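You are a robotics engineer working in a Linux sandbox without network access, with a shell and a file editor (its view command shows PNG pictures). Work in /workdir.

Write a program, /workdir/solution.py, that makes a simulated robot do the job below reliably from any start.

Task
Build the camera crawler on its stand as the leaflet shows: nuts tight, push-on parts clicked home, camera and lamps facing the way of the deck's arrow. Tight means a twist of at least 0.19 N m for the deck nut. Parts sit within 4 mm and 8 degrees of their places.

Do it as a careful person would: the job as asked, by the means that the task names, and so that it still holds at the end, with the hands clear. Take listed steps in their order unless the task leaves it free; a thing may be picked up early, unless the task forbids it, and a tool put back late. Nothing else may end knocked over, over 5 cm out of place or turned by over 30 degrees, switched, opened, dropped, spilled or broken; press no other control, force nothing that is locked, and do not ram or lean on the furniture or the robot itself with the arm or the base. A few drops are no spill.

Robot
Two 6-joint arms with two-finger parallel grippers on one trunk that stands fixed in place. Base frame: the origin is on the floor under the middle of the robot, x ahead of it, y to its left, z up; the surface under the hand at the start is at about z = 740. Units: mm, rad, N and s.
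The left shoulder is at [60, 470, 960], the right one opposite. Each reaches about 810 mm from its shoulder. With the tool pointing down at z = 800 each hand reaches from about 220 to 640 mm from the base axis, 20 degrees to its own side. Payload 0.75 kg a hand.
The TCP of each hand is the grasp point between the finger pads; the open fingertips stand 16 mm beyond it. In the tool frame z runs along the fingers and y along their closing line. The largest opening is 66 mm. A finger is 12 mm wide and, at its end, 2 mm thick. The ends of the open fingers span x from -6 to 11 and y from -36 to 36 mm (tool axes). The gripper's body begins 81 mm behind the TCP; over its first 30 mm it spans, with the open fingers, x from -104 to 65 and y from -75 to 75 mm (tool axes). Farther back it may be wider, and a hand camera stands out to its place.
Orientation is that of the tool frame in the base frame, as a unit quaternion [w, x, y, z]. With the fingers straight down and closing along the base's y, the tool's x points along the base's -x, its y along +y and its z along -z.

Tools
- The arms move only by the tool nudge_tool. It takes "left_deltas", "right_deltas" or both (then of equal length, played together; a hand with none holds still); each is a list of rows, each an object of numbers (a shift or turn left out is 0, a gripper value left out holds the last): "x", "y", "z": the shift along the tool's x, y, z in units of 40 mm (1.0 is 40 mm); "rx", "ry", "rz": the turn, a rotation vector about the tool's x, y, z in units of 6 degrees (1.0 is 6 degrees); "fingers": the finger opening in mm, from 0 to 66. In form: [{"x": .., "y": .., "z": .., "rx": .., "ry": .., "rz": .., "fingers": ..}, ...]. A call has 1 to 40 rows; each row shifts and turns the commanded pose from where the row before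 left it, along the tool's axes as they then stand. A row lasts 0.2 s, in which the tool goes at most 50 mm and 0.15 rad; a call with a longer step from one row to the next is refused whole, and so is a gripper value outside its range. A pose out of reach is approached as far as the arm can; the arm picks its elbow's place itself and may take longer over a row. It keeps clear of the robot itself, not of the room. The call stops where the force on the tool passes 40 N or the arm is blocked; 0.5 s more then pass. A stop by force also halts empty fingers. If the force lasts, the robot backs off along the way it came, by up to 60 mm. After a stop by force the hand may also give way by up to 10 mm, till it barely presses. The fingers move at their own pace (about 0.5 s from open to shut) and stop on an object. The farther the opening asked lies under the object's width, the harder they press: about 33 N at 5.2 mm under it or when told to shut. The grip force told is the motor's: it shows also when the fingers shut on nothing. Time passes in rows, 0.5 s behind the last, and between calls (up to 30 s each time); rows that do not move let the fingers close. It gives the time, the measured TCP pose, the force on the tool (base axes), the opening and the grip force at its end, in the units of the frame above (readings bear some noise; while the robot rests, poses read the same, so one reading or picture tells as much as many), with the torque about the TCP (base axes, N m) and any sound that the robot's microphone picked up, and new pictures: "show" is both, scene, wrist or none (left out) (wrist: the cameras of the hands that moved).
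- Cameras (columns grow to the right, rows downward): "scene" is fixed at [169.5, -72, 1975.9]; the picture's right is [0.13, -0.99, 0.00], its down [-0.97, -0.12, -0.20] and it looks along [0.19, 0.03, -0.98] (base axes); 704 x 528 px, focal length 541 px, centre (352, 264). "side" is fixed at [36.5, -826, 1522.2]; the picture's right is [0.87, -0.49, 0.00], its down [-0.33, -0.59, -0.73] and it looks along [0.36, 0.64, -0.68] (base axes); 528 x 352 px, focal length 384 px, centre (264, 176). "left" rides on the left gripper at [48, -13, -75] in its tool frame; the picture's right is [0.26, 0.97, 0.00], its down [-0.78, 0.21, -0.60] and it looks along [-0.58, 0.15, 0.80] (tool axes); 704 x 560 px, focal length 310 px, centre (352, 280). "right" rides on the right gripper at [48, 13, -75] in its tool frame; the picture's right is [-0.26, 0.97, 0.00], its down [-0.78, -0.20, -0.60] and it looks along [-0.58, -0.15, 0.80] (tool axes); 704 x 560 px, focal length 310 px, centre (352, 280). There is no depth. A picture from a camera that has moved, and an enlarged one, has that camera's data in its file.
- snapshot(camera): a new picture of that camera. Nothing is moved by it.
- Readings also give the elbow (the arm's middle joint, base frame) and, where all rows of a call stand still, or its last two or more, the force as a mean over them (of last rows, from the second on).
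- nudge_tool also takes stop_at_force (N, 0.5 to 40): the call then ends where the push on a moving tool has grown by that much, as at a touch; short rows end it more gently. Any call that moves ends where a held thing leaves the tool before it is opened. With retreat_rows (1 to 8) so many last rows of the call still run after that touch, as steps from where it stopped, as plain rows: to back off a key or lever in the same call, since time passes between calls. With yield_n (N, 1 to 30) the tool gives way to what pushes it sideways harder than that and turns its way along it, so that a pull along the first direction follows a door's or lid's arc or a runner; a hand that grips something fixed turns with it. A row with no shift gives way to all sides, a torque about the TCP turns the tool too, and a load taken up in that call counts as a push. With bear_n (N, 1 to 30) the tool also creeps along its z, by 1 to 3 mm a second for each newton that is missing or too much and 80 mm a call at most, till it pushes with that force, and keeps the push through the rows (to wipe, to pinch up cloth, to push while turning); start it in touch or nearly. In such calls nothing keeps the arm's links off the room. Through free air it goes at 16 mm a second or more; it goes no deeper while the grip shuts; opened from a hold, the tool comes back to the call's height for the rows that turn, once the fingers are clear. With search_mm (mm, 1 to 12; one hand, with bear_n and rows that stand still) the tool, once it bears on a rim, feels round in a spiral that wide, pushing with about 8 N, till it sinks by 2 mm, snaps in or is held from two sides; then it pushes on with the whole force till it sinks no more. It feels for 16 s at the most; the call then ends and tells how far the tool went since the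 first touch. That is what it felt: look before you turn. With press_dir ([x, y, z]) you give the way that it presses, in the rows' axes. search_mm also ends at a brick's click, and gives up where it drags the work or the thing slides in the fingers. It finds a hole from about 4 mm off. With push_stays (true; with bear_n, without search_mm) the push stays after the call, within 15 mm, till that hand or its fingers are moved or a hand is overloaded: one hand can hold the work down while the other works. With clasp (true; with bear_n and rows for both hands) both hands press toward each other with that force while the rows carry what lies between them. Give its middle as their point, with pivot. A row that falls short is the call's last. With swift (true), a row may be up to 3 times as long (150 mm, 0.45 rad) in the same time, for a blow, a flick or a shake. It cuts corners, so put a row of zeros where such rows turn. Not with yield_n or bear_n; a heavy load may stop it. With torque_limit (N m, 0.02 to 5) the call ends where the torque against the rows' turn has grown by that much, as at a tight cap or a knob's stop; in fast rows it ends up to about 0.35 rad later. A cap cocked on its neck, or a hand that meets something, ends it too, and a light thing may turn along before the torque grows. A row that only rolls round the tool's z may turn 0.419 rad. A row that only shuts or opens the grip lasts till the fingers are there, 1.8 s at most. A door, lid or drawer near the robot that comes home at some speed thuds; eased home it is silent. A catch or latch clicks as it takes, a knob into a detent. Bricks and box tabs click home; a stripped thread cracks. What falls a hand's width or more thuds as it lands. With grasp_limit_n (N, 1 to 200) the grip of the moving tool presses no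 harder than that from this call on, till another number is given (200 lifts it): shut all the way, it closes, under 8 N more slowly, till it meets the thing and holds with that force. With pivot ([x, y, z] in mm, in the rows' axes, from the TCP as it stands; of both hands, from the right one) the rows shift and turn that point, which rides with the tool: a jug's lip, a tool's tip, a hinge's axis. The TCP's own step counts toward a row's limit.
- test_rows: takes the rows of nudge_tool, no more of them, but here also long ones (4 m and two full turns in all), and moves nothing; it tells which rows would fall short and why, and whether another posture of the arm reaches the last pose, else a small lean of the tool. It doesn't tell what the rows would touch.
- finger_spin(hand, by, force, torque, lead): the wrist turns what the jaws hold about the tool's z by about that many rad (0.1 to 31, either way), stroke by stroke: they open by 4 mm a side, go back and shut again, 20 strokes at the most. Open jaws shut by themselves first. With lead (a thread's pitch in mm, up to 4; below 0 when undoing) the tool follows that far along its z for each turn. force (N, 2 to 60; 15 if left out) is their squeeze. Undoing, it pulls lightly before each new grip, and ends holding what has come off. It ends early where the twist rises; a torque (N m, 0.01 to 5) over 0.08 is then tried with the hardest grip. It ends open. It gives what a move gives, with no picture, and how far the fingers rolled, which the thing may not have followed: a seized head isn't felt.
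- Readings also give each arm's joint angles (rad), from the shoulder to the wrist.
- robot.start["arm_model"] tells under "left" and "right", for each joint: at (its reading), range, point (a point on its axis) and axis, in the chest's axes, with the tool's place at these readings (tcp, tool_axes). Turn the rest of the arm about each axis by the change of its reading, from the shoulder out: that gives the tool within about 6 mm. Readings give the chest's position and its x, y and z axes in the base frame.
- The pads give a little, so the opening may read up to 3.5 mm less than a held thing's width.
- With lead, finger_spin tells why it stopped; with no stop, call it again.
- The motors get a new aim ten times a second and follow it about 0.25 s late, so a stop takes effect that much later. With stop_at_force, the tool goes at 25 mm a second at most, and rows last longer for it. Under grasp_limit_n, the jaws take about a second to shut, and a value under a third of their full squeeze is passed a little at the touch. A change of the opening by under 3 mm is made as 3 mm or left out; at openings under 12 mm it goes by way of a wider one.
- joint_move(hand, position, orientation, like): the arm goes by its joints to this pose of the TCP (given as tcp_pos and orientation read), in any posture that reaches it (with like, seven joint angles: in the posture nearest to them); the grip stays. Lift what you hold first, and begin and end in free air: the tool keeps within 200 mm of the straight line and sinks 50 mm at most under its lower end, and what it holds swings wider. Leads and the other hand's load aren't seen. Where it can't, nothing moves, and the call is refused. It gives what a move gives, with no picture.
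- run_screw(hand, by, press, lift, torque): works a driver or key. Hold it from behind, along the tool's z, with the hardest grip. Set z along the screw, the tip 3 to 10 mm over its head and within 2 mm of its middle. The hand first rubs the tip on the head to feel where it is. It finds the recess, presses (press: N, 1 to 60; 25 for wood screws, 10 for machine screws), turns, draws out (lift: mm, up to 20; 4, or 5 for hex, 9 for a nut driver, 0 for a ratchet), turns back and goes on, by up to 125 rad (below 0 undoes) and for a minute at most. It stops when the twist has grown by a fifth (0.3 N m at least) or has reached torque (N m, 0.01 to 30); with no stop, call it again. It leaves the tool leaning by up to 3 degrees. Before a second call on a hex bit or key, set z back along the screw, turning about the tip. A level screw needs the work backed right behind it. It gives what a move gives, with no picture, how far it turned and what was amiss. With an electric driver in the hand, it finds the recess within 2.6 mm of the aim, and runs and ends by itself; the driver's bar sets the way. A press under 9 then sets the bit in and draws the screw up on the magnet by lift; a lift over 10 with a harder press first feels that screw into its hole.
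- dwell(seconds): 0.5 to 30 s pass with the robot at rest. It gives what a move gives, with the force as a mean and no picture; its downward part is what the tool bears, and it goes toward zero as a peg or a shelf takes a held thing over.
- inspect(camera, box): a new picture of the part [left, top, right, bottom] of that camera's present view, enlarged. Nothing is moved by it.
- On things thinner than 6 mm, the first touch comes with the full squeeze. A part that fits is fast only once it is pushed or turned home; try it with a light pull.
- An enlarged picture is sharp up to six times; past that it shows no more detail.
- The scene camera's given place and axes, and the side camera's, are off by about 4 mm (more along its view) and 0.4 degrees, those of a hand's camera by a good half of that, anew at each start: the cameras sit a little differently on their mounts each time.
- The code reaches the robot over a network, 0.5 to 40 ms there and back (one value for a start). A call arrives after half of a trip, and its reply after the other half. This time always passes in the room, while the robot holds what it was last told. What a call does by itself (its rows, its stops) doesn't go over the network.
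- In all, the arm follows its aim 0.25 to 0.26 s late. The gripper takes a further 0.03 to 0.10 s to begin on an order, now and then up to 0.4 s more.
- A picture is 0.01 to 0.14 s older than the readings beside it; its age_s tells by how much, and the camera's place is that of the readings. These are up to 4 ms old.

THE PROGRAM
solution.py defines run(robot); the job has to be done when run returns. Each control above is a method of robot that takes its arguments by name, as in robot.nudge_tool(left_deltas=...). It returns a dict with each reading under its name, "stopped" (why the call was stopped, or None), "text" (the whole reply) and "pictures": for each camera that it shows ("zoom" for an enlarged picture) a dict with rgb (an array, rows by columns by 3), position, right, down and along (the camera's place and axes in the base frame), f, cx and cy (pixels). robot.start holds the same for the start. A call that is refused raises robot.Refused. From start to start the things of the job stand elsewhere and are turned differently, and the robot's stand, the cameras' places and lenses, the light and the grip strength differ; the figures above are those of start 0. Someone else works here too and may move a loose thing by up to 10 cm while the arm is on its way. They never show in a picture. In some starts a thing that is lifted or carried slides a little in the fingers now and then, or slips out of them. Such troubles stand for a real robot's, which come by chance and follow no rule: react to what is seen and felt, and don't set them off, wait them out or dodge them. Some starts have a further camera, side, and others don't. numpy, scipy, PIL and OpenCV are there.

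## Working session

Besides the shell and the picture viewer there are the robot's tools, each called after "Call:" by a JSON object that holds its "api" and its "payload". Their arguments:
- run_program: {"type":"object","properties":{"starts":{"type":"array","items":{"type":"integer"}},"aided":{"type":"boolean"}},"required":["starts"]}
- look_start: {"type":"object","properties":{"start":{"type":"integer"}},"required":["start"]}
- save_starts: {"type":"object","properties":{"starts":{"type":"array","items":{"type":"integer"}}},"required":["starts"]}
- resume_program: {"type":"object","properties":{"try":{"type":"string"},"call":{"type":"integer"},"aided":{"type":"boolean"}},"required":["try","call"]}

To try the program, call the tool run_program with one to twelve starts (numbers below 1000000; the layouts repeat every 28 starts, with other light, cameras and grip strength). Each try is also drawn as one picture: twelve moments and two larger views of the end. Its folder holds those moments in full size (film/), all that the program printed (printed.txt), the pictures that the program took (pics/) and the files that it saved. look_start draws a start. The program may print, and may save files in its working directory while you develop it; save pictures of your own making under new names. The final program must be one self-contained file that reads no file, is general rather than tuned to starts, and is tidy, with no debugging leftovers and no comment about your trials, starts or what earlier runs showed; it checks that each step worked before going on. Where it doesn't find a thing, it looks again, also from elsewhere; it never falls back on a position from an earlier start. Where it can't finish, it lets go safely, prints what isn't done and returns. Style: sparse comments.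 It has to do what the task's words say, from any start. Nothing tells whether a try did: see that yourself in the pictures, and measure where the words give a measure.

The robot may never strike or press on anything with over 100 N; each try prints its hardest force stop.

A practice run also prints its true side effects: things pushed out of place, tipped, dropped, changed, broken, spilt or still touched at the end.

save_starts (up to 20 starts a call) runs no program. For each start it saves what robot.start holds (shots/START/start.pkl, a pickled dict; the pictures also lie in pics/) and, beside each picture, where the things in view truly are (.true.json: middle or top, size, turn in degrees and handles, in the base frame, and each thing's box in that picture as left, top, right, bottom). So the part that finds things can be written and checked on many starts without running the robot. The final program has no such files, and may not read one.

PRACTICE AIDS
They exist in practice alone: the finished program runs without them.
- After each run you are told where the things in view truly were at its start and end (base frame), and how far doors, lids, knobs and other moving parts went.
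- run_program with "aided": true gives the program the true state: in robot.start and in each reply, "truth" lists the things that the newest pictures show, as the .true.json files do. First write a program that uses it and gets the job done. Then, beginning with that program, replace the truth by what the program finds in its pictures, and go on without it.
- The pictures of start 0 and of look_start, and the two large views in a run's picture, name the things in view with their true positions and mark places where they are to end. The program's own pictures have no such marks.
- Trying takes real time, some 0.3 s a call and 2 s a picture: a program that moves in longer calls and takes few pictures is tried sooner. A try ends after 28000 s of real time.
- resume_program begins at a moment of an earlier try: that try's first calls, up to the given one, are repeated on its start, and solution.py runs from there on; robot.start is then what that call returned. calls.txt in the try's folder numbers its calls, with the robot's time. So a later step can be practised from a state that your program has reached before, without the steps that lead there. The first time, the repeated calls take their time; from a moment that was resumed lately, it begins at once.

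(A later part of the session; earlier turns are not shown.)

```bash
cd /workdir; cat dev/p4_parts.py dev/p5_arm.py
```

```text
# ---------------------------------------------------------------- the kit

BOTH = (-1, 1)
PAD = np.array([3.6, 0.0, 9.0])


def pin(x, y, zs, radius, tip):
    return [rod((x, y, zs[0]), (x, y, zs[1] - 1.5), radius, METAL, False), peg(x, y, (zs[1] - 0.9, zs[1]), tip, METAL)]


def bevelled(x, y, z, bevel, paint):
    return hull([(i * (x - b), j * (y - b), k * (z - bevel + b)) for i, j, k in itertools.product(BOTH, repeat=3)
                 for b in (0, bevel)], paint)


def stand_solids():
    solids = [box((-85, 85), (-48, 48), (0, 12), MOSS, 2), box((-55, 55), (-36, 36), (12, 46), MOSS)]
    for i, j in itertools.product(BOTH, BOTH):
        levels = ((46, 55, 28.8), (52.4, 55, 28.8), (56, 53.5, 31))
        solids.append(hull([(i * x, j * y, z) for z, end, face in levels for x in (34, end) for y in (face, 36)], MOSS))
    return solids


def chassis_solids():
    solids, wall = [box((-35.7, 35.7), (-18.2, 18.2), (0, 14), SLATE)], (0, 26)
    for i in BOTH:
        solids += [box((-35.7, 35.7), (i * 18.2, i * 28), wall, SLATE), box((i * 35.7, i * 56), (-28, 28), wall, SLATE),
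                   box((i * 56, i * 60.4), (-49.5, 49.5), wall, SLATE), box((i * 95.6, i * 100), (-49.5, 49.5), wall, SLATE),
                   box((i * 60.4, i * 95.6), (-4.4, 4.4), wall, SLATE), box((i * 100, i * 125), (-26, 26), (0, 10), SLATE),
                   peg(i * 50, 0, (26, 43.8), 7.4, METAL), *pin(i * 50, 0, (43.8, 61.3), 3, 1.9)]
        for j in BOTH:
            side = (j * 45.6, j * 49.5)
            solids += [box((i * 60.4, i * 95.6), (j * 4.4, j * 45.6), (0, 10), SLATE),
                       box((i * 60.4, i * 73.4), side, wall, SLATE), box((i * 82.6, i * 95.6), side, wall, SLATE),
                       box((i * 73.4, i * 82.6), side, (0, 17.2), SLATE), *pin(i * 113, j * 16, (10, 25.5), 2.9, 2)]
    return solids


def deck_solids():
    solids = [box((-100, 100), (-48, 48), (0, 4), ORANGE), *walls(0, 0, (9.4, 9.4), 5.9, (4, 22), ORANGE),
              *walls(-83, 0, (12.4, 20.4), 2.4, (4, 10), ORANGE),
              hull([(x, y, z) for x, y in ((72, 9.4), (72, -9.4), (97.3, 0)) for z in (3, 4.1)], WHITE)]
    for i in BOTH:
        solids += [peg(i * 50, 0, (3.5, 4.05), 3.7, BLACK), *pin(-86, i * 38, (4, 15.4), 2.4, 1.2),
                   *pin(38, i * 40, (4, 15.1), 2.9, 1.5), *pin(-38, i * 40, (4, 15.1), 2.9, 1.5),
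                   hull([(82 + a * h, i * 30 + b * h, z) for h, z in ((3.7, 4), (3.7, 13.7), (2.6, 15))
                         for a in BOTH for b in BOTH], BLACK)]
    return solids


def bar_solids():
    half = [(38, 0, 19)] + [(21 + 17 * np.cos(a), 0, 76.5 + 17 * np.sin(a)) for a in np.linspace(0, np.pi / 2, 4)]
    path = half + [(-x, y, z) for x, y, z in half[::-1]]
    return [peg(i * 38, 0, (0, 19), 6.9, BLACK) for i in BOTH] + [rod(a, b, 5, METAL, False) for a, b in zip(path, path[1:])]


def rack_solids():
    return [box((-168, 168), (-134.5, 134.5), (0, 9), WOOD), *walls(132, -88, (9.5, 9.5), 9, (9, 24), WOOD),
            *(box((x, x + 40), (-22, 118), (9, 31), WOOD) for x in (30, 120)),
            *(box((x - 3.6, x + 3.6), (-3.6, 3.6), (9, 19), WOOD) for x in (-62, -128))]


def leans(centre, axis, width, cost=0.0, pad=PAD, most=180):
    """Tool poses that pinch at centre along axis, up to most degrees from above, each with its width and its cost."""
    R = np.c_[np.cross(axis, np.roll(axis, 1)), axis, np.roll(axis, 1)]
    poses = [frame(centre, R) @ turn(EY, degrees) @ turn(EZ, roll) @ shift(*-pad)
             for degrees in range(0, 360, 15) for roll in (0, 180)]
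    return [(T, width, cost) for T in poses if angle(T[:3, 2], -EZ) < most + 1]


def spins(step):
    return [turn(EZ, degrees) for degrees in range(0, 360, step)]


class Kind:
    """A kind of thing. It looks the same in its twin poses and can lie with each of its rests pointing up;
    lays are the rests that it may be put down in."""

    def __init__(self, name, solids, count=1, key=None, twins=spins(360), rests=(EZ,), lays=(0,), grips=(), pitch=2.0):
        self.name, self.count, self.key, self.twins = name, count, key, np.array(twins)
        self.shape = Shape(solids, pitch)
        self.rests = [self.resting(unit(up)) for up in rests]
        self.lays = [self.rests[i] for i in lays]
        self.grips, self.widths, self.grip_costs = (np.array([grip[i] for grip in grips]) for i in range(3))

    def resting(self, up):
        T = frame(R=align(up, EZ) if up[2] > -0.999 else rot(EX * np.pi))
        return shift(*-apply(T, self.shape.middle)[:2], -apply(T, self.shape.skin)[:, 2].min()) @ T

    def twin_near(self, T, guess):
        return min(T @ self.twins, key=lambda S: norm(gap(S, guess) * (1, 1, 1, 50, 50, 50)))


def propped(x, z, degrees):
    return np.array([x, np.tan(degrees * DEG), z])


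SIX_WAYS = (EZ, EY, -EY, EX, -EX, -EZ)
LEAFLET = Kind("leaflet", [hull([(x + t, y, z) for x, z in ((0, 3), (149, 260)) for y in (-210, 210) for t in (0, 3)], WHITE)],
               key=WHITE, pitch=6)
RACK = Kind("parts rack", rack_solids(), key=WOOD, pitch=4)
BOARD = Kind("board", [box((-167, 167), (-128, 128), (0, 9), WOOD),
                       *(box((x - 5, x + 5), (-106, -22), (9, 18), WOOD) for x in (-8, 132))], key=WOOD, pitch=4)
STAND = Kind("stand", stand_solids(), key=MOSS, twins=spins(180),
             grips=[g for j in BOTH for z, cost in ((54.4, 0), (56, 0.5))
                    for g in leans((44, j * 32.4, z), EY, 7.2, cost, most=45) + leans((44.5, j * 32.4, z), EX, 21, cost + 1, most=45)])
CHASSIS = Kind("chassis", chassis_solids(), key=SLATE, twins=spins(180), grips=leans((0, 0, 14), EY, 56))
DECK = Kind("deck", deck_solids(), key=ORANGE, grips=leans((0, 0, 15), EY, 30.6) + leans((0, 0, 15), EX, 30.6))
WHEEL = Kind("wheel unit", [box((-17, 17), (-20, 20), (-13.5, 15.6), METAL), box((-12.2, 12.2), (-16.8, 1.9), (15, 15.8), BLACK),
                            rod((0, 31.4, 0), (0, 52, 0), 38, BLACK), rod((0, 30, 0), (0, 52.6, 0), 22, YELLOW),
                            rod((0, 20, 0), (0, 31.4, 0), 2, METAL)], 4, BLACK,
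             rests=(propped(0, 1, 25.6), EZ, propped(1, 0, 22.5), propped(-1, 0, 22.5), propped(0, -1, 23.8), -EY, EY), lays=(0, 2, 3, 5),
             grips=leans((0, 2, 10), EX, 34, most=60) + leans((0, 0, 12.5), EX, 34, 0.4, most=45) + leans((0, -2, 0), EX, 34, 0.3)
             + leans((0, -2, 1), EZ, 29.5, 0.3)
             + [(turn(EY, a) @ T, *rest) for a in range(0, 360, 30) for T, *rest in leans((0, 41.7, 31.5), EY, 20.6, 3, most=15)])
BATTERY = Kind("battery", [bevelled(35, 17.5, 13.5, 1.5, BLUE)], key=BLUE, twins=spins(180),
               rests=(EZ, EY, -EZ, EX), lays=(0, 1, 3),
               grips=leans((0, 0, 8.5), EY, 35, most=60) + leans((0, 0, 0), EY, 35, 0.3) + leans((0, 0, 0), EZ, 27, 0.3)
               + leans((22, 0, 0), EY, 35, 1))
RECEIVER = Kind("receiver", [bevelled(12, 20, 12, 1.4, GREEN)], key=GREEN, twins=spins(180),
                rests=(EZ, EX, -EZ, EY), lays=(0, 1),
                grips=leans((0, 0, 4), EY, 40, most=75) + leans((0, 0, 2), EX, 24) + leans((0, 0, 0), EY, 40, 0.3))
BUMPER = Kind("bumper", [box((-11, 11), (-45, 45), (0, 20), RED), *(peg(0, j * 16, (-0.05, 20.05), 3.3, BLACK) for j in BOTH)],
              2, RED, twins=spins(180) + [shift(z=20) @ turn(axis, 180) for axis in (EX, EY)], rests=(EZ, EX, EY), lays=(0, 1, 2),
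              grips=leans((0, 0, 21.5), EX, 22, most=45) + leans((0, 0, 11), EX, 22) + leans((0, 0, 10), EZ, 20)
              + leans((0, 34, 10), EZ, 20, 1) + leans((0, 34, 10), EX, 22, 1))
CAMERA = Kind("mast camera", [box((-9, 9), (-9, 9), (0, 46), BLACK), box((-26, 22), (-20, 20), (46, 82), WHITE, 3.5),
                              rod((22, 0, 64), (34, 0, 64), 13, BLACK)], key=BLACK, rests=SIX_WAYS, lays=(1, 2, 3, 5),
              grips=leans((0, 0, 64), EY, 40) + leans((4, 0, 64), EX, 60, 0.7) + leans((-18, 0, 64), EZ, 36, 1)
              + [g for axis in (EX, EY) for g in leans((0, 0, 32), axis, 18, 1.5) + leans((0, 0, 18), axis, 18, 2.5)])
LAMP = Kind("lamp", [*walls(0, 0, (4.5, 4.5), 4.5, (0, 12), YELLOW), box((-14, 14), (-12, 12), (12, 36), YELLOW, 2.5),
                     rod((13, 0, 24), (15, 0, 24), 9.3, METAL)], 2, YELLOW, rests=SIX_WAYS, lays=(0, 1, 2, 3),
            grips=leans((0, 0, 24), EY, 24) + leans((0.5, 0, 24), EX, 29) + leans((0, 0, 18), EZ, 36, 1.5))
NUT = Kind("deck nut", [peg(0, 0, (0, 11), 9, METAL), peg(0, 0, (11, 25), 12.3, METAL), peg(0, 0, (-0.05, 25.05), 3.3, BLACK)],
           2, twins=spins(15), rests=(EZ, EX, -EZ), lays=(0, 1),
           grips=leans((0, 0, 18), EY, 24.6, pad=PAD * EZ) + leans((0, 0, 26), EY, 24.6, 1.5, most=45), pitch=1.5)
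ANTENNA = Kind("antenna", [peg(0, 0, (0, 30), 6.5, BLACK), peg(0, 0, (30, 92.3), 3.3, BLACK)], 2, BLACK, twins=spins(15),
               rests=(EZ, EX), grips=leans((0, 0, 21), EY, 13))
BAR = Kind("roll bar", bar_solids(), 2, BLACK, twins=spins(180), rests=(EZ, EY),
           grips=leans((0, 0, 93.5), EY, 10, pad=np.array([3.6, 0, 7.0])) + leans((38, 0, 50), EX, 10, 3))
FIXTURES = (LEAFLET, RACK, BOARD)
KINDS = (*FIXTURES, STAND, DECK, CHASSIS, BATTERY, RECEIVER, BUMPER, WHEEL, LAMP, CAMERA, BAR, ANTENNA, NUT)
RACK_PLACES = {WHEEL: [shift(x, y, 47) @ turn(EZ, 90) for x in (50, 140) for y in (5.5, 93.5)],
               BAR: [shift(22.5, y, 9) for y in (-68, -114)],
               ANTENNA: [shift(-62, y, 9) for y in (108.5, 58.5)]}


def mark(normal, level, inside, beside, lookalikes):
    """A label, lens or hole on one face: points in it and beside it, and the poses that only it tells apart."""
    u, v = np.roll(normal, 1), np.roll(normal, 2)
    return Mark(normal, *(np.array([normal * level + a * u + b * v for a, b in p]) for p in (inside, beside)), lookalikes)


def grid(us, vs):
    return list(itertools.product(us, vs))


Mark = namedtuple("Mark", "normal inside beside lookalikes")
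MARKS = {
    WHEEL: mark(EZ, 15.7, grid((-7, 0, 7), (-12, -7, -2)), grid((-8, 0, 8), (7, 11, 15)), [turn(EY, a) for a in (90, 180, 270)]),
    LAMP: mark(EX, 14.5, grid((-4, 0, 4), (20, 24, 28)), grid((-9.3, 9.3), (14.7, 33.3)), [turn(EZ, 180)]),
    BUMPER: mark(EZ, 20, grid((-1, 1), (-17, -15, 15, 17)), grid((-3, 3), (-28, 0, 28)),
                 [shift(z=10) @ turn(EY, 90) @ shift(z=-10)]),
    BATTERY: mark(EZ, 13.5, grid(range(-24, 25, 2), (-1.5, 0, 1.5)), grid(range(-24, 25, 8), (-9, 9)), [turn(EX, 180)]),
    RECEIVER: mark(EZ, 12, grid((-1.5, 0, 1.5), range(-13, 14)), grid((-7.5, 7.5), range(-12, 13, 6)),
                   [turn(EY, a) for a in (90, 180, 270)]),
    NUT: mark(EZ, 25, grid((-1, 1), (-1, 1)), grid((-5, 5), (-5, 5)), []),
}


# ---------------------------------------------------------------- the arms

FRICTION = np.array([4.5, 13.5, 6.0, 3.0, 1.8, 5.0]) / 1000
STIFFNESS = np.array([75, 265, 200, 55, 100, 12]) * 1000.0
SLIP = np.array([1.6, 2.7, 3.0, 1.2, 1.8, 1.6]) / 1000
JOINT_SETS = np.array(list(itertools.product((0, 1), repeat=6)))
WIDEST = 66.0
TIP = np.array([3.6, 0.0, 16.5])
BLADES = Shape([hull([(x, side * (33 + y), z) for xs, ys, z in (((-1.4, 8.8), (0, 0.8), 16.5), ((-20.4, 18.7), (5.3, 26), -36))
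                      for x in xs for y in ys], BLACK) for side in BOTH], 1.0)
BLADES.edges = BLADES.edges[BLADES.edges[:, 2] > -25]


class Trouble(Exception):
    """A step did not go as planned."""


@lru_cache
def finger_shape(opening):
    """What the fingers hide from their camera."""
    solids, y = [], opening / 2
    for s in BOTH:
        levels = (((-2.4, 9.8), (-0.5, 1.8), 17.5), ((-27, 23), (6, 29), -52))
        solids += [hull([(x, s * (y + t), z) for xs, ts, z in levels for x in xs for t in ts], FINGER),
                   rod((22, s * (y + 5), -48), (22, s * (y + 24), -48), 10.5, FINGER),
                   box((-24, 24), (s * (y + 6), s * (y + 28)), (-82, -52), FINGER)]
    return Shape(solids, 50)


def zoom_box(view, points):
    """The smallest box of the picture's own shape that holds the points, as far as the picture does."""
    uv = np.clip(view.pixels(points), 0, view.size)
    half = view.size * np.clip((np.ptp(uv, axis=0) / view.size).max(), 1 / 6, 1) / 2
    middle = np.clip((uv.min(0) + uv.max(0)) / 2, half, view.size - half)
    return [float(x) for x in np.r_[middle - half, middle + half]]


class Arm:
    """Moves one arm in true joint angles, which are the readings plus offsets."""

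    def __init__(self, robot, side):
        self.robot, self.side = robot, side
        self.lens = View.of(robot.start["pictures"][side])
        self.offsets, self.drift, self.gains = np.zeros(6), np.zeros(3), np.ones(3)
        self.load = self.hold = None
        self.read(robot.start)
        self.mount = self.told_mount = frame((47.63, -12.65 * SIDES[side], -75), self.pose[:3, :3].T @ self.lens.T[:3, :3])
        self.drift = (self.lens.T @ inv(self.mount))[:3, 3] - self.pose[:3, 3]
        self.read(robot.start)
        self.aim = self.joints.copy()
        self.way, self.bias, self.lag = np.zeros((3, 6))
        self.opening, self.adrift = WIDEST, False

    def read(self, reply):
        w, x, y, z = reply[self.side + "_orientation"]
        told = frame(reply[self.side + "_tcp_pos"] + self.drift, Rotation.from_quat([x, y, z, w]).as_matrix())
        joints = inverse(self.side, told)
        if np.isnan(joints).any():
            joints = np.delete(reply[self.side + "_joint angles"], 2) * np.where([1, 0, 0, 1, 0, 1], -SIDES[self.side], 1)
        self.joints, self.width, self.reply = joints, reply[self.side + "_grip_width"], reply
        self.force = np.array(reply[self.side + "_ft_force"])

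    @property
    def q(self):
        return self.joints + self.offsets

    @property
    def pose(self):
        return forward(self.side, self.q)

    def solve(self, T):
        q = inverse(self.side, T)
        if np.isnan(q).any():
            raise Trouble("a pose is out of reach")
        if q.ndim == 1 and abs(q[5] - self.q[5]) > 5 and abs(q[5]) > 3:
            q[5] -= 2 * np.pi * np.sign(q[5])
        return q

    def rows_to(self, aim):
        aim = np.clip(aim, LOWEST, HIGHEST)
        for n in itertools.count(max(1, int(np.abs(aim - self.aim).max() / 0.14))):
            poses = [forward(self.side, q) for q in np.linspace(self.aim, aim, n + 1)]
            steps = np.array([gap(a, b) for a, b in zip(poses, poses[1:])])
            if np.linalg.norm(steps[:, :3], axis=1).max() < 42 and np.linalg.norm(steps[:, 3:], axis=1).max() < 0.14:
                self.aim = aim
                return [row_between(a, b) for a, b in zip(poses, poses[1:])]

    def send(self, rows, **options):
        while rows:
            self.read(self.robot.nudge_tool(**{self.side + "_deltas": rows[:40]}, **options))
            trace("nudge", self, len(rows), options)  #D
            rows = rows[40:]
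            if self.reply["stopped"] or "out of reach" in self.reply["text"]:
                self.aim, self.bias, self.adrift = self.joints.copy(), np.zeros(6), True
                raise Trouble(f"the {self.side} arm was stopped: {self.reply['stopped'] or 'out of reach'}")

    def push(self, force, tip=PAD):
        """Push straight down at the tip, a point in the tool's frame; tells whether something clicked."""
        down = -force * EZ
        torque = jacobian(self.side, self.q).T @ np.r_[down, np.cross(self.pose[:3, :3] @ tip, down)]
        ahead = torque / STIFFNESS
        self.send(self.rows_to(self.joints + self.bias + ahead + np.clip(ahead, -FRICTION, FRICTION)) + [{}] * 3)
        return "click" in self.reply["text"]

    def feel(self, force, search):
        """Feel round for a way down and push with that force; tells whether something clicked."""
        self.read(self.robot.nudge_tool(**{self.side + "_deltas": [{}] * 5}, bear_n=force, search_mm=search,
                                        press_dir=[float(x) for x in -self.pose[2, :3]]))
        self.aim, self.adrift = self.joints.copy(), True
        return "click" in self.reply["text"]

    def spin(self, **options):
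        self.read(self.robot.finger_spin(hand=self.side, **options))
        self.aim, self.adrift, self.opening = self.joints.copy(), True, self.width

    def anchor(self):
        """In free air, make the robot's commanded pose the one that is reckoned with here."""
        if self.adrift:
            T = forward(self.side, self.joints + self.bias)
            x, y, z, w = Rotation.from_matrix(T[:3, :3]).as_quat()
            before = self.pose  #D
            aim, like = self.joints + self.bias, self.reply[self.side + "_joint angles"]
            self.read(self.robot.joint_move(hand=self.side, position=(T[:3, 3] - self.drift).tolist(),
                                            orientation=[float(w), float(x), float(y), float(z)], like=list(like)))
            trace("say", "anchor", mmdeg(gap(before, self.pose)), (self.bias * 1e3).round())  #D
            self.aim, self.adrift = aim, False

    def follow(self, path, push=np.zeros(6), free=True, opening=None, **options):
        """Go through these joint angles, aiming ahead of each joint's friction and of the push it is to give; then ease off."""
        rows, last = [], self.q
        for q in path:
            way = np.sign(q - last) * (np.abs(q - last) > 1e-4)
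            self.way = np.where(way != 0, way, self.way)
            ahead = self.bias + jacobian(self.side, q).T @ push / STIFFNESS
            rows += self.rows_to(q - self.offsets + ahead + way * FRICTION)
            last = q
        rows += [{}, {}] + self.rows_to(q - self.offsets + ahead)
        if opening is not None and opening != self.opening:
            self.opening = rows[0]["fingers"] = float(opening)
        self.send(rows, **options)
        self.lag = q - self.q
        if free:
            self.learn()

    def learn(self):
        self.bias, self.lag = self.bias + 0.5 * self.lag, np.zeros(6)

    def line(self, T, **options):
        """Go straight to the pose."""
        start = self.pose
        step = gap(start, T)
        n = 1 + int(max(norm(step[:3]) / 25, norm(step[3:]) / 0.1))
        self.follow([self.solve(moved(start, step * (i + 1) / n)) for i in range(n)], **options)

    def miss(self, T):
        step = gap(self.pose, T)
        return max(norm(step[:3]), 60 * norm(step[3:]))

    def trim(self, T, tip=PAD, upward=0.3, **options):
        """Make a small move toward the pose with only those joints that are worth moving; tells whether any were.
        What counts is the place of the tip, a point in the tool's frame, and its height only by that share."""
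        lever = np.eye(6)
        lever[:3, 3:] = -skew(self.pose[:3, :3] @ tip)
        weights = np.array([[1], [1], [upward], [50], [50], [50]]) * lever
        J, miss = weights @ jacobian(self.side, self.q), weights @ gap(self.pose, T)
        steps = np.linalg.pinv(J * JOINT_SETS[:, None], 1e-6) @ miss * JOINT_SETS
        slips = np.linalg.norm(J, axis=0) * SLIP * JOINT_SETS * np.where(steps * self.way > 0, 0.5, 1)
        step = steps[np.argmin(((steps @ J.T - miss) ** 2 + slips ** 2).sum(1))]
        if step.any():
            self.follow([self.q + step / 2, self.q + step], **options)
        return bool(step.any())

    def reach(self, T, within=0.7, tries=4, tip=PAD, upward=0.3):
        """Go straight to the pose and correct what is left."""
        if self.miss(T) > 6:
            self.line(T)
        for _ in range(tries):
            off = (apply(T, tip) - apply(self.pose, tip)) * (1, 1, upward)
            trace("reach", off, gap(self.pose, T))  #D
            if max(norm(off), 40 * norm(gap(self.pose, T)[3:])) < within or not self.trim(T, tip, upward):
                break

    def grip(self, opening, **options):
        self.opening = float(opening)
        self.send([{"fingers": self.opening}], **options)

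    def camera(self, joints=None):
        return forward(self.side, (self.joints if joints is None else joints) + self.offsets) @ self.mount

    def picture(self, points=None):
        """A view from the hand, enlarged round the points, and the joint readings that go with it."""
        if points is None:
            picture = self.robot.snapshot(camera=self.side)["pictures"][self.side]
        else:
            whole = View(self.lens.rgb, self.lens.f, *self.lens.centre, self.camera())
            picture = self.robot.inspect(camera=self.side, box=zoom_box(whole, points))["pictures"]["zoom"]
        view = View.of(picture, self.gains)
        joints = inverse(self.side, view.T @ inv(self.told_mount))
        view.joints = self.joints if np.isnan(joints).any() else joints
        view.T = self.camera(view.joints)
        view.hand = view.T @ inv(self.mount)
        view.hidden = [(finger_shape(round(self.width)), view.hand)]
        return view

    def find_fingers(self, views):
        """Set the camera's mount by the open fingers in its views."""
        views = [View(v.rgb, v.f, *v.centre, self.told_mount) for v in views]
        prior = spread(2, 0.25)
        starts = [seek(v, BLADES, np.eye(4), prior, (), 5, depths=(-2.5, 0, 2.5)) for v in views[:3]]
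        found = fit(views, BLADES, np.eye(4), prior, spans=(4, 2), start=max(starts, key=lambda f: f.score).T)
        trace("fingers", self.side, found.score, gap(np.eye(4), found.T))  #D
        if found.score > 0.3:
            self.mount = inv(found.T) @ self.told_mount


Sighting = namedtuple("Sighting", "arm joints thing seen info")


def sighting(arm, view, thing, found, prior):
    """What a fit tells of the thing's pose before the camera, apart from the prior and with the slop of the arm."""
    back = np.kron(np.eye(2), view.T[:3, :3].T)
    doubt = np.linalg.inv(found.info - 0.9 * prior) + np.linalg.inv(spread(*((0.5, 0.15) if arm else (1.0, 0.5))))
    return Sighting(arm, view.joints if arm else view.T, thing, inv(view.T) @ found.T,
                    np.linalg.cholesky(np.linalg.inv(back @ doubt @ back.T)).T)


def calibrate(arms, sightings, flat):
    """Solve for joint offsets, camera mounts, the scene camera's error and the poses of the things seen."""
    things = list(dict.fromkeys(s.thing for s in sightings))
    sizes = np.concatenate([np.r_[[0.03] * 6, [0.3] * 3, [0.3 * DEG] * 3]] * 2 + [[4, 4, 7, 0.007, 0.007, 0.007]] +
                           [[20, 20, 0.2, 0.001, 0.001, 0.2] if t in flat else [20, 20, 10, 0.2, 0.2, 0.2] for t in things])

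    def unpack(x):
        x = (x * sizes).reshape(-1, 6)
        mounts = [moved(shift(z=10), x[2 * i + 1]) @ shift(z=-10) @ arm.mount for i, arm in enumerate(arms)]
        return (x[0], x[2]), mounts, moved(np.eye(4), x[4]), [moved(t.T, step) for t, step in zip(things, x[5:])]

    def misses(x):
        offsets, mounts, scene, poses = unpack(x)
        out = []
        for s in sightings:
            i = arms.index(s.arm) if s.arm else None
            eye = forward(s.arm.side, s.joints + offsets[i]) @ mounts[i] if s.arm else s.joints @ scene
            out.append(s.info @ gap(s.seen, inv(eye) @ poses[things.index(s.thing)]))
        return np.r_[np.ravel(out), x]

    result = least_squares(misses, np.zeros(len(sizes)), loss="soft_l1", f_scale=1.5, max_nfev=25, ftol=1e-4)
    offsets, mounts, scene, poses = unpack(result.x)
    trace("calibrate", np.abs(result.fun[:6 * len(sightings)]).reshape(-1, 6).max(1), (result.x * sizes)[:30].reshape(-1, 6) * [1e3, 1e3, 1e3, 1e3, 1e3, 1e3])  #D
    for arm, offset, mount in zip(arms, offsets, mounts):
        arm.offsets, arm.mount = offset, mount
    for thing, T in zip(things, poses):
        thing.T = T
    return scene
```

```bash
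cd /workdir; cat dev/p7_plan.py
```

```text
# ---------------------------------------------------------------- planning

RELAY = 7.0
SWING = 75.0
TABS = np.array([(i * 44, j * 32.4, 54.4) for i, j in grid(BOTH, BOTH)])
SKEWS = (0, -15, 15, -30, 30)
HELD_ABOVE = {BUMPER: 14.0, NUT: 4.0}


class Seat(Thing):
    """A part in its place on the crawler; depth is how far it goes into what takes it."""

    def __init__(self, step, kind, base, place, depth):
        super().__init__(kind, base.T @ place)
        self.step, self.base, self.depth, self.filled = step, base, depth, False

    @property
    def entry(self):
        return self.T @ shift(z=HELD_ABOVE.get(self.kind, 0))


def seats_on(stand):
    chassis = Seat(2, CHASSIS, stand, shift(z=46), 10)
    deck = Seat(5, DECK, chassis, shift(z=43.8), 17.5)
    return [chassis,
            *(Seat(3, WHEEL, chassis, shift(i * 78, j * 25, 24) @ turn(EZ, 90 - 90 * j), 16) for i in BOTH for j in BOTH),
            Seat(4, BATTERY, chassis, shift(z=27.5), 12),
            *(Seat(4, BUMPER, chassis, shift(i * 113, 0, 10), 15.5) for i in BOTH),
            deck,
            *(Seat(6, NUT, deck, shift(i * 50, 0, 4), 13.5) for i in BOTH),
            Seat(7, RECEIVER, deck, shift(-83, 0, 16), 6),
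            Seat(7, CAMERA, deck, shift(z=4), 18),
            *(Seat(8, LAMP, deck, shift(82, j * 30, 4), 11) for j in BOTH),
            *(Seat(9, ANTENNA, deck, shift(-86, j * 38, 4), 11.5) for j in BOTH),
            *(Seat(10, BAR, deck, shift(0, j * 40, 4), 11.2) for j in BOTH)]


def block_points(xs, ys, zs, pitch):
    axes = [np.linspace(a, b, 2 + int(abs(b - a) / pitch)) for a, b in (xs, ys, zs)]
    points = np.array(list(itertools.product(*axes)))
    return points[((points == points.min(0)) | (points == points.max(0))).any(1)]


BODY = np.vstack([block_points((-28, 28), (-76, 76), (-112, -81), 14), block_points((28, 66), (-30, 30), (-115, -62), 14),
                  block_points((-106, -55), (-26, 26), (-153, -92), 14), block_points((-40, 40), (-40, 40), (-235, -112), 22)])


@lru_cache
def finger_points(opening):
    points = []
    for back in (0, 3, 6, 10, 14, 19, 25, 32, 40, 50, 60, 72, 84, 96):
        xs = np.linspace(max(-1.6 - 0.37 * back, -27), min(9 + 0.2 * back, 23) + 10 * (55 < back < 75), 4 + back // 14)
        ys = np.linspace(min(0.09 * back, 5), min(1.6 + 0.47 * back, 28), 2 + back // 25)
        points += [(x, s * (opening / 2 + y), 16.5 - back) for x in xs for y in ys for s in BOTH]
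    return np.array(points)


def spread_out(poses, points):
    return points @ np.swapaxes(poses[..., :3, :3], -1, -2) + poses[..., None, :3, 3]


def crowding(terrain, tools, opening):
    """The cost of how near the gripper comes to the terrain in these poses; infinite where it touches."""
    fingers, body = spread_out(tools, finger_points(round(opening))), spread_out(tools, BODY)
    cost = np.where((terrain.room(fingers, 1) > 1.2) & (terrain.room(body, 9) > 4), 0.0, np.inf)
    return cost + 2.0 * (terrain.room(fingers, 3) < 1.2) + 0.6 * (terrain.room(fingers, 6) < 1.2) + (terrain.room(body, 18) < 12)


def strain(arm, tools, lift=0.0):
    """The cost of the arm's posture for these poses; infinite where it can't take them, or can't rise so far from them."""
    q = inverse(arm.side, tools) - arm.offsets
    bend, wrist = q[..., 2] - ELBOW_BEND, q[..., 4]
    tilt = np.arccos(np.clip(-tools[..., 2, 2], -1, 1))
    cost = 2.2 * tilt ** 2 + 30 * np.maximum(0.6 - bend, 0) ** 2 + 25 * np.maximum(0.6 - wrist, 0) ** 2 + 0.02 * q[..., 5] ** 2
    able = (bend > 0.3) & (bend < 2.45) & (wrist > 0.3) & (wrist < 2.05) & (np.abs(q[..., 3]) < 2) & (np.abs(q[..., 5]) < 2.92)
    if lift:
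        q = inverse(arm.side, shift(z=lift) @ tools) - arm.offsets
        able &= (q[..., 2] - ELBOW_BEND > 0.22) & (q[..., 4] > 0.22) & (np.abs(q[..., 5]) < 3)
    return np.where(able, cost, np.inf)


def raised(arm, T, height):
    """The pose lifted, and drawn in or stood up as far as the arm then needs."""
    T = shift(z=height) @ T
    out = unit((T[:3, 3] - shoulder(arm.side)) * (1, 1, 0))
    for _ in range(60):
        q = inverse(arm.side, T) - arm.offsets
        if not q[2] - ELBOW_BEND > 0.28:
            T = frame(-4 * out) @ T
        elif q[4] < 0.28 or abs(q[3]) > 2.1:
            T = moved(T, np.r_[0, 0, 0, np.cross(EZ, out) * 0.04])
        else:
            break
    return T


@lru_cache(maxsize=None)
def clears(kind, hold, opening, up):
    """Whether the open gripper, at this pose on the thing, clears the thing itself, also on its way up."""
    points = apply(np.reshape(hold, (4, 4)), np.vstack([finger_points(opening), BODY]))
    points = np.vstack([points + h * unit(up) for h in ((0, 8, 18, 30, 50) if any(up) else (0,))])
    points = points[np.linalg.norm(points - kind.shape.middle, axis=1) < kind.shape.reach + 3]
    return bool(len(points) == 0 or kind.shape.distance(points).min() > 0.9)


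@lru_cache
def sound_grips(kind):
    return np.array([clears(kind, tuple(T.ravel()), round(width + 3), (0, 0, 0)) for T, width in zip(kind.grips, kind.widths)])


def way_up(tool):
    """The way out of a grip: upward, square to the closing line."""
    return unit(EZ - tool[2, 1] * tool[:3, 1])


def grips_at(kind, places, upright=False, skews=(0,)):
    """For each way to hold a thing at these places from above: the place, the grip, the thing's pose, the tool's and a cost.
    Skewed fingers turn the thing as they shut."""
    parts = (np.array(places).reshape(-1, 1, 4, 4) @ kind.twins).reshape(-1, 4, 4)
    rise = np.einsum("pi,gij->pgj", parts[:, 2, :3], kind.grips[:, :3, :3])
    p, g = np.nonzero((rise[..., 2] < (-0.99 if upright else 0.1)) & (np.abs(rise[..., 1]) < 0.62) & sound_grips(kind))
    p, g, skew = np.repeat(p, len(skews)), np.repeat(g, len(skews)), np.tile(skews, len(p))
    tools = parts[p] @ kind.grips[g] @ frame(PAD)
    tools[:, :3, :3] = Rotation.from_rotvec(np.outer(skew * DEG, EZ)).as_matrix() @ tools[:, :3, :3]
    tools = tools @ frame(-PAD)
    corners = np.array([(x, y, z) for xs, ys, z in (((-1.6, 9), (-12, 12), 16.5), ((-28, 66), (-30, 30), -62),
                                                    ((-106, 28), (-30, 30), -92)) for x, y in grid(xs, ys)])
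    k = (tools[:, 2, :3] @ corners.T + tools[:, 2, 3:]).min(1, initial=1e9) > TABLE + 1.5
    costs = 6 * tools[:, 2, 1] ** 2 + kind.grip_costs[g] + (skew / 14) ** 2
    return p[k] // len(kind.twins), g[k], parts[p[k]], tools[k], costs[k]


def access(terrain, kind, grip, part, tool, letting_go=False):
    """The cost of getting the open gripper to that grip or away from it, and the opening to do it with."""
    hold, up = tuple((inv(part) @ tool).round(2).ravel()), tuple(np.round(4 * way_up(tool) @ part[:3, :3]))
    poses, best = np.array([tool, frame(30 * way_up(tool)) @ tool]), (np.inf, WIDEST)
    for spare, cost in ((14, 0), (24, 0.1), (7, 0.7), (3.4, 1.5))[:3 + letting_go]:
        opening = round(min(WIDEST, kind.widths[grip] + spare))
        if cost < best[0]:
            cost += crowding(terrain, poses, opening).max()
            if cost < best[0] and clears(kind, hold, opening, up):
                best = cost, opening
    return best


Option = namedtuple("Option", "place arm grip part tool cost")


class Options:
    """The ways in which the arms could hold a thing at some places, with costs that are checked when needed."""

    def __init__(self, arms, kind, places, terrain, seated=False, skews=(0,)):
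        self.arms, self.kind, self.terrain, self.seated = arms, kind, terrain, seated
        place, grip, part, tool, costs = grips_at(kind, places, seated and kind is NUT, skews)
        costs = np.array([strain(arm, tool, 30) for arm in arms]) + costs
        self.arm, k = np.nonzero(np.isfinite(costs))
        self.place, self.grip, self.part, self.tool = place[k], grip[k], part[k], tool[k]
        self.cost, self.checked = costs[self.arm, k], np.zeros(len(k), bool)
        self.hold = self.arm * len(kind.grips) + self.grip

    def check(self, i):
        """Add the cost of crowding to that option, once; tells whether it rose."""
        if self.checked[i]:
            return False
        extra = access(self.terrain, self.kind, self.grip[i], self.part[i], self.tool[i], self.seated)[0]
        self.cost[i] += extra
        self.checked[i] = True
        return extra > 0

    def least(self):
        while len(self.cost) and self.check(self.cost.argmin()):
            pass
        return self.cost.min(initial=np.inf)

    def by_hold(self):
        for i in np.flatnonzero(self.cost < self.least() + RELAY):
            self.check(i)
        return least_by(self.hold, len(self.arms) * len(self.kind.grips), self.cost)[0]

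    def __getitem__(self, i):
        return Option(self.place[i], self.arms[self.arm[i]], self.grip[i], self.part[i], self.tool[i], self.cost[i])


def ways_to_take(arms, thing, terrain):
    options = Options(arms, thing.kind, [thing.T], terrain)
    if options.least() > 2.5 and thing.kind not in (NUT, ANTENNA, BAR):
        options = Options(arms, thing.kind, [thing.T], terrain, skews=SKEWS)
    return options


def least_by(group, count, costs):
    """For each group its least cost and the index that has it."""
    best, which = np.full(count, np.inf), np.zeros(count, int)
    np.minimum.at(best, group, costs)
    k = np.flatnonzero(costs == best[group])
    which[group[k]] = k
    return best, which


Route = namedtuple("Route", "cost pick put direct")


def best_route(start, goal, between=None, relays=(0,)):
    """The cheapest chain of grips from start to goal, by way of so many places between; gives its first leg."""
    holds = len(start.arms) * len(start.kind.grips)
    if between is None or not len(between.cost):
        relays = [n for n in relays if n == 0]
    while len(start.cost) and relays:
        levels, rests = [least_by(goal.hold, holds, goal.cost)], [None]
        for _ in range(max(relays)):
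            rests.append(least_by(between.place, between.place.max() + 1, between.cost + levels[-1][0][between.hold]))
            levels.append(least_by(between.hold, holds, RELAY + between.cost + rests[-1][0][between.place]))
        totals = np.array([start.cost + levels[n][0][start.hold] for n in relays])
        n, i = np.unravel_index(totals.argmin(), totals.shape)
        if not np.isfinite(totals[n, i]):
            break
        links, hold = [(start, i)], start.hold[i]
        for level in range(relays[n], 0, -1):
            down = levels[level][1][hold]
            up = rests[level][1][between.place[down]]
            links += [(between, down), (between, up)]
            hold = between.hold[up]
        links.append((goal, levels[0][1][hold]))
        if not any([options.check(k) for options, k in links]):
            return Route(totals[n, i], start[i], links[1][0][links[1][1]], relays[n] == 0)
    return None


def free_places(arms, kind, terrain, ground):
    """Poses on clear, level ground in which a thing of that kind can be put down."""
    radius = max(np.linalg.norm(apply(rest, kind.shape.skin)[:, :2], axis=1).max() for rest in kind.lays)
    heights, spots = terrain.heights[::4, ::4], []
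    for level in (TABLE, TABLE + 9):
        clear = 4 * cv2.distanceTransform(((np.abs(heights - level) < 1) & ground[::4, ::4]).astype(np.uint8), cv2.DIST_L2, 5)
        spots += [(*(AREA_LO + (4 * i, 4 * j)), level, clear[i, j]) for i, j in np.argwhere(clear > radius + 8)
                  if i % 3 == j % 3 == 0]
    if not spots:
        return []
    spots = np.array(spots)
    far = np.array([np.linalg.norm(spots[:, :2] - shoulder(arm.side)[:2], axis=1) for arm in arms])
    tight = 2.5 * np.maximum(radius + 45 - spots[:, 3], 0)
    picked = []
    for cost, count in ((far.max(0), 5), *((np.abs(d - 470) + 0.15 * far.max(0), 2) for d in far)):
        cost = cost + tight
        for _ in range(count):
            picked.append(spots[cost.argmin(), :3])
            cost[np.linalg.norm(spots[:, :2] - picked[-1][:2], axis=1) < 50] += 1000
    ways = []
    for way in (S @ rest for rest in kind.lays for S in spins(30)):
        if not ways or np.abs((way @ kind.twins)[:, None, :3, :3] - np.array(ways)[:, :3, :3]).max((2, 3)).min() > 0.02:
            ways.append(way)
    return [frame(spot) @ way for spot in picked for way in ways]


def clear_path(arm, terrain, goal, opening):
    """Joint waypoints to the goal pose that keep the hand and its load off the terrain."""
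    points = np.vstack([finger_points(round(max(opening, arm.width)))[::3], BODY])
    if arm.load:
        points = np.vstack([points, apply(arm.hold, arm.load.shape.skin[::3])])

    def room(a, b):
        n = 2 + int(np.abs((b - a) * (550, 500, 450, 250, 250, 120)).max() / 12)
        return terrain.room(spread_out(np.array([forward(arm.side, q) for q in np.linspace(a, b, n)]), points), 18).min()

    ends, best = ((arm.pose, arm.q), (goal, arm.solve(goal))), (-np.inf, None)
    for level in (0, 830, 870, 910, 950, 1000, 1060, 1130):
        ups = [inverse(arm.side, raised(arm, T, level - T[2, 3])) if level > T[2, 3] + 8 else q for T, q in ends]
        if not np.isnan(ups).any():
            path = [up for up, (_, q) in zip(ups, ends) if up is not q] + [ends[1][1]]
            best = max(best, (room(*ups), path), key=lambda b: b[0])
            if best[0] > 22:
                break
    if best[0] < -5:
        raise Trouble("there is no clear path")
    return best[1]


def pokes(arm, terrain, point, most):
    """Poses with the shut fingertips on the point, leaning by up to most degrees, and their costs; best first."""
    leaning = [np.eye(4)] + [S @ turn(EY, a) @ inv(S) for a in range(10, most + 1, 10) for S in spins(30)]
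    tools = np.array([frame(point) @ L @ turn(EY, 180) @ S @ frame(-TIP) for L in leaning for S in spins(30)])
    costs = strain(arm, tools, 30)
    tools, costs = tools[np.isfinite(costs)], costs[np.isfinite(costs)]
    costs += crowding(terrain, shift(z=8) @ tools, 0)
    order = np.argsort(costs)[:np.isfinite(costs).sum()]
    return tools[order], costs[order]


def arm_points(side, q):
    T, joints, _ = chain(side, q)
    forearm = np.linspace(joints[2], joints[3], 8)[:, None] + 45 * np.vstack([np.eye(3), -np.eye(3)])
    return np.vstack([apply(T, np.vstack([finger_points(0)[::9], BODY[::3]])), forearm.reshape(-1, 3)])


def poke_pair(arms, terrain, press, hold):
    """The arms and poses with which one hand presses on a point while the other bears on a second one, clear of each other."""
    best = (np.inf, None)
    for presser, holder in (arms, arms[::-1]):
        (first, a), (second, b) = pokes(presser, terrain, press, 30), pokes(holder, terrain, hold, 60)
        costs = a[:, None] + 0.4 * b
        trees = lru_cache(None)(lambda i: cKDTree(arm_points(presser.side, inverse(presser.side, first[i]))))
        clouds = lru_cache(None)(lambda j: arm_points(holder.side, inverse(holder.side, second[j])))
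        costs += 1000 * (np.linalg.norm((first @ (0, 0, -130, 1))[:, None] - second @ (0, 0, -130, 1), axis=2) < 190)
        for i, j in zip(*np.unravel_index(np.argsort(costs, None)[:3000], costs.shape)):
            if costs[i, j] < min(best[0], 1000) and np.isinf(trees(i).query(clouds(j), distance_upper_bound=55)[0]).all():
                best = costs[i, j], (presser, first[i], holder, second[j])
    return best[1]


def towed(T, tab, goals):
    """The stand's poses when that tab is drawn straight to each of the goals; it swings round like a trailer."""
    lever, ways = complex(*(T[:3, :3] @ tab)[:2]), (goals - apply(T, tab)[:2]) @ (1, 1j)
    before = np.angle(ways / lever)
    after = 2 * np.arctan(np.tan(before / 2) * np.exp(-abs(ways * lever) / (SWING ** 2 + abs(lever) ** 2)))
    poses = np.tile(T, (len(goals), 1, 1))
    poses[:, :3, :3] = Rotation.from_rotvec(np.outer(before - after, EZ)).as_matrix() @ T[:3, :3]
    poses[:, :2, 3] = goals - (poses[:, :3, :3] @ tab)[:, :2]
    return poses


def towing_way(T, tab, goal):
    start = apply(T, tab)[:2]
    return towed(T, tab, np.linspace(start, goal, 2 + int(norm(goal - start) / 20)))


def best_tow(arms, terrain, way, tab):
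    """The arm, the grip and the tool's poses that draw the stand farthest along that way; None if it can't be brought to its end."""
    best = (np.inf, None)
    for _, grip, pose, tool, cost in zip(*grips_at(STAND, way[:1])):
        path = way @ inv(way[0]) @ tool
        for arm in arms if norm(apply(tool, PAD) - apply(way[0], tab)) < 5 else ():
            costs = cost + strain(arm, path, 25)
            costs[1:][np.abs(np.diff(inverse(arm.side, path)[:, 5])) > 1] = np.inf
            if np.isfinite(costs[:2]).all():
                costs += access(terrain, STAND, grip, pose, tool)[0] + crowding(terrain, path, STAND.widths[grip] + 12)
                n = np.isfinite(np.cumsum(costs)).sum()
                if n >= min(4, len(way)):
                    best = min(best, (costs[:n].mean() + 20 * (1 - n / len(way)) + 5 * (n < len(way)), (arm, grip, path[:n])),
                               key=lambda b: b[0])
    done = best[1] and len(best[1][2])
    return best[1] if done and (done == len(way) or best_tow(arms, terrain, way[done - 1:], tab)) else None


def within(poses, points, xs, ys):
    """For each pose, whether any of the points lies over the rectangle of these half sizes round it."""
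    local = (points[:, :2] - poses[:, None, :2, 3]) @ poses[:, :2, :2]
    return (np.abs(local) < (xs, ys)).all(-1).any(-1)


def best_station(arms, things, stand, ground):
    """The pose of the stand in which the arms can build the crawler with the least handling, and the tab that tows it there."""
    fixtures, parts = [t for t in things if t.kind in FIXTURES], [t for t in things if t.kind not in (*FIXTURES, STAND)]
    goals = np.array(grid(range(250, 640, 18), range(-320, 400, 18)), float)
    stations = np.concatenate([[stand.T], *(towed(stand.T, tab, goals) for tab in TABS)])
    tabs = np.r_[TABS[:1], np.repeat(TABS, len(goals), 0)]
    foot = spread_out(stations, np.array([(x, y, 0) for x, y in grid(np.linspace(-85, 85, 9), (-48, 0, 48))]))
    free = (Terrain(fixtures).under(foot, 12) < TABLE + 1).all(1) & lookup(cv2.erode(ground, np.ones((25, 25))), foot).all(1)
    free[0] = True
    stations, tabs = stations[free], tabs[free]
    ways = stations[:, :3, 3] - stand.T[:3, 3]
    pushed = np.maximum(-(ways * (tabs @ stand.T[:3, :3].T)).sum(1), 0) / 55
    costs = np.tile(np.r_[0, 4 + np.linalg.norm(ways[1:], axis=1) / 100 + pushed[1:] / 25], 2)
    stations, tabs = np.r_[stations, stations @ turn(EZ, 180)], np.r_[tabs, tabs]
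    picks = {}
    for part in parts:
        pick = ways_to_take(arms, part, Terrain([t for t in things if t is not part])).by_hold()
        picks.setdefault(part.kind, []).append(np.minimum(pick, RELAY + min(pick.min(), 10)))
        outline_points = apply(part.T, part.shape.skin[::1 + len(part.shape.skin) // 40])
        costs += (0.8 * RELAY + 30 * (pick.min() > 10)) * within(stations, outline_points, 150, 105)
    model = Thing(STAND, shift(500, 0, TABLE))
    seats = seats_on(model)
    for n, seat in enumerate(seats):
        terrain = Terrain([model, *seats[:n]])
        _, grips, poses, tools, fixed = grips_at(seat.kind, [seat.entry], seat.kind is NUT)
        fixed += [access(terrain, seat.kind, *option, True)[0] if option[2][2, 2] < -0.45 else np.inf
                  for option in zip(grips, poses, tools)]
        k, best = np.isfinite(fixed), np.full((len(picks.get(seat.kind, [0])), len(stations)), 100.0)
        for arm, holds in zip(arms, np.split(np.array(picks.get(seat.kind, [np.zeros(2 * len(seat.kind.grips))])), 2, 1)):
            put = strain(arm, stations[:, None] @ inv(model.T) @ tools[k], 30) + fixed[k]
            best = np.minimum(best, (put + holds[:, None, grips[k]]).min(2, initial=100))
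        costs += best.mean(0)
    terrain, rim = Terrain(fixtures), np.array([(x, y, 0) for x, y in grid(np.linspace(-85, 85, 18), (-48, 48))])
    for i in np.argsort(costs):
        trace("station", stations[i], costs[i], costs.min())  #D
        if not (stations[i, :3, 3] - stand.T[:3, 3]).any():
            return stations[i], None
        way = towing_way(stand.T, tabs[i], apply(stations[i % (len(tabs) // 2)], tabs[i])[:2])
        if (terrain.under(spread_out(way[2:], rim), 4) < TABLE + 1).all() and best_tow(arms, terrain, way, tabs[i]):
            return stations[i], (tabs[i], apply(way[-1], tabs[i])[:2])


class Bench:
    """What stands where on the table, and the ways to get each part to its seat."""

    def __init__(self, arms):
        self.arms, self.loose, self.seats, self.station, self.tow, self.ground = arms, [], [], None, None, None

    @property
    def stand(self):
        return next(t for t in self.loose if t.kind is STAND)

    @property
    def parts(self):
        return [t for t in self.loose if t.kind not in (*FIXTURES, STAND)]

    def things(self, *but):
        return [t for t in self.loose + [s for s in self.seats if s.filled] if t not in but]

    def plan_for(self, T):
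        self.station = Thing(STAND, T)
        self.seats = seats_on(self.station)

    def move_crawler(self, base, T):
        step = T @ inv(base.T)
        for thing in (self.station, *self.seats):
            thing.T = step @ thing.T

    def stand_way(self):
        return towing_way(self.stand.T, *self.tow) if self.tow else self.stand.T[None]

    def at_step(self, step, *but):
        """The terrain when the steps before this one are done."""
        return Terrain([t for t in self.loose if t not in but and t.kind is not STAND] + [self.station] +
                       [s for s in self.seats if s.filled or s.step < step])

    def aside(self, thing):
        """The options to lay a thing down clear of the crawler and of the stand's way."""
        terrain = Terrain([t for t in self.loose if t is not thing] + [self.station, *self.seats] +
                          [Thing(STAND, T) for T in self.stand_way()[::2]])
        return Options(self.arms, thing.kind, free_places(self.arms, thing.kind, terrain, self.ground), terrain)

    def route(self, thing, seats, relays=(0, 1, 2)):
        """The best way for the thing to one of the seats; with no direct way among the relays, its first leg only clears it away."""
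        start = ways_to_take(self.arms, thing, Terrain(self.things(thing)))
        goal = Options(self.arms, thing.kind, [s.entry for s in seats], self.at_step(seats[0].step, thing), True)
        route = best_route(start, goal) if 0 in relays else None
        if max(relays) and (route is None or route.cost > RELAY + 1):
            route = best_route(start, goal, self.aside(thing), relays)
        return route

    def in_the_way(self):
        """The parts that the stand or the growing crawler would meet, or would keep the hands from."""
        way, found = self.stand_way(), []
        for part in self.parts:
            points, step = apply(part.T, part.shape.skin), max(s.step for s in self.seats if s.kind is part.kind)
            if len(way) > 2 and within(way, points, 99, 62).any() or within(way[-1:], points, 100, 60).any():
                found.append(part)
            elif step > 2 and within(way[-1:], points, 220, 190).any():
                terrain = self.at_step(step + 1, part)
                low = Terrain([s for s in self.seats if s.step <= step]).under(points, 12) > TABLE + 1
                now, then = (ways_to_take(self.arms, part, t).least() for t in (Terrain(self.things(part)), terrain))
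                if low.any() or then > now + 4:
                    found.append(part)
        return found
```

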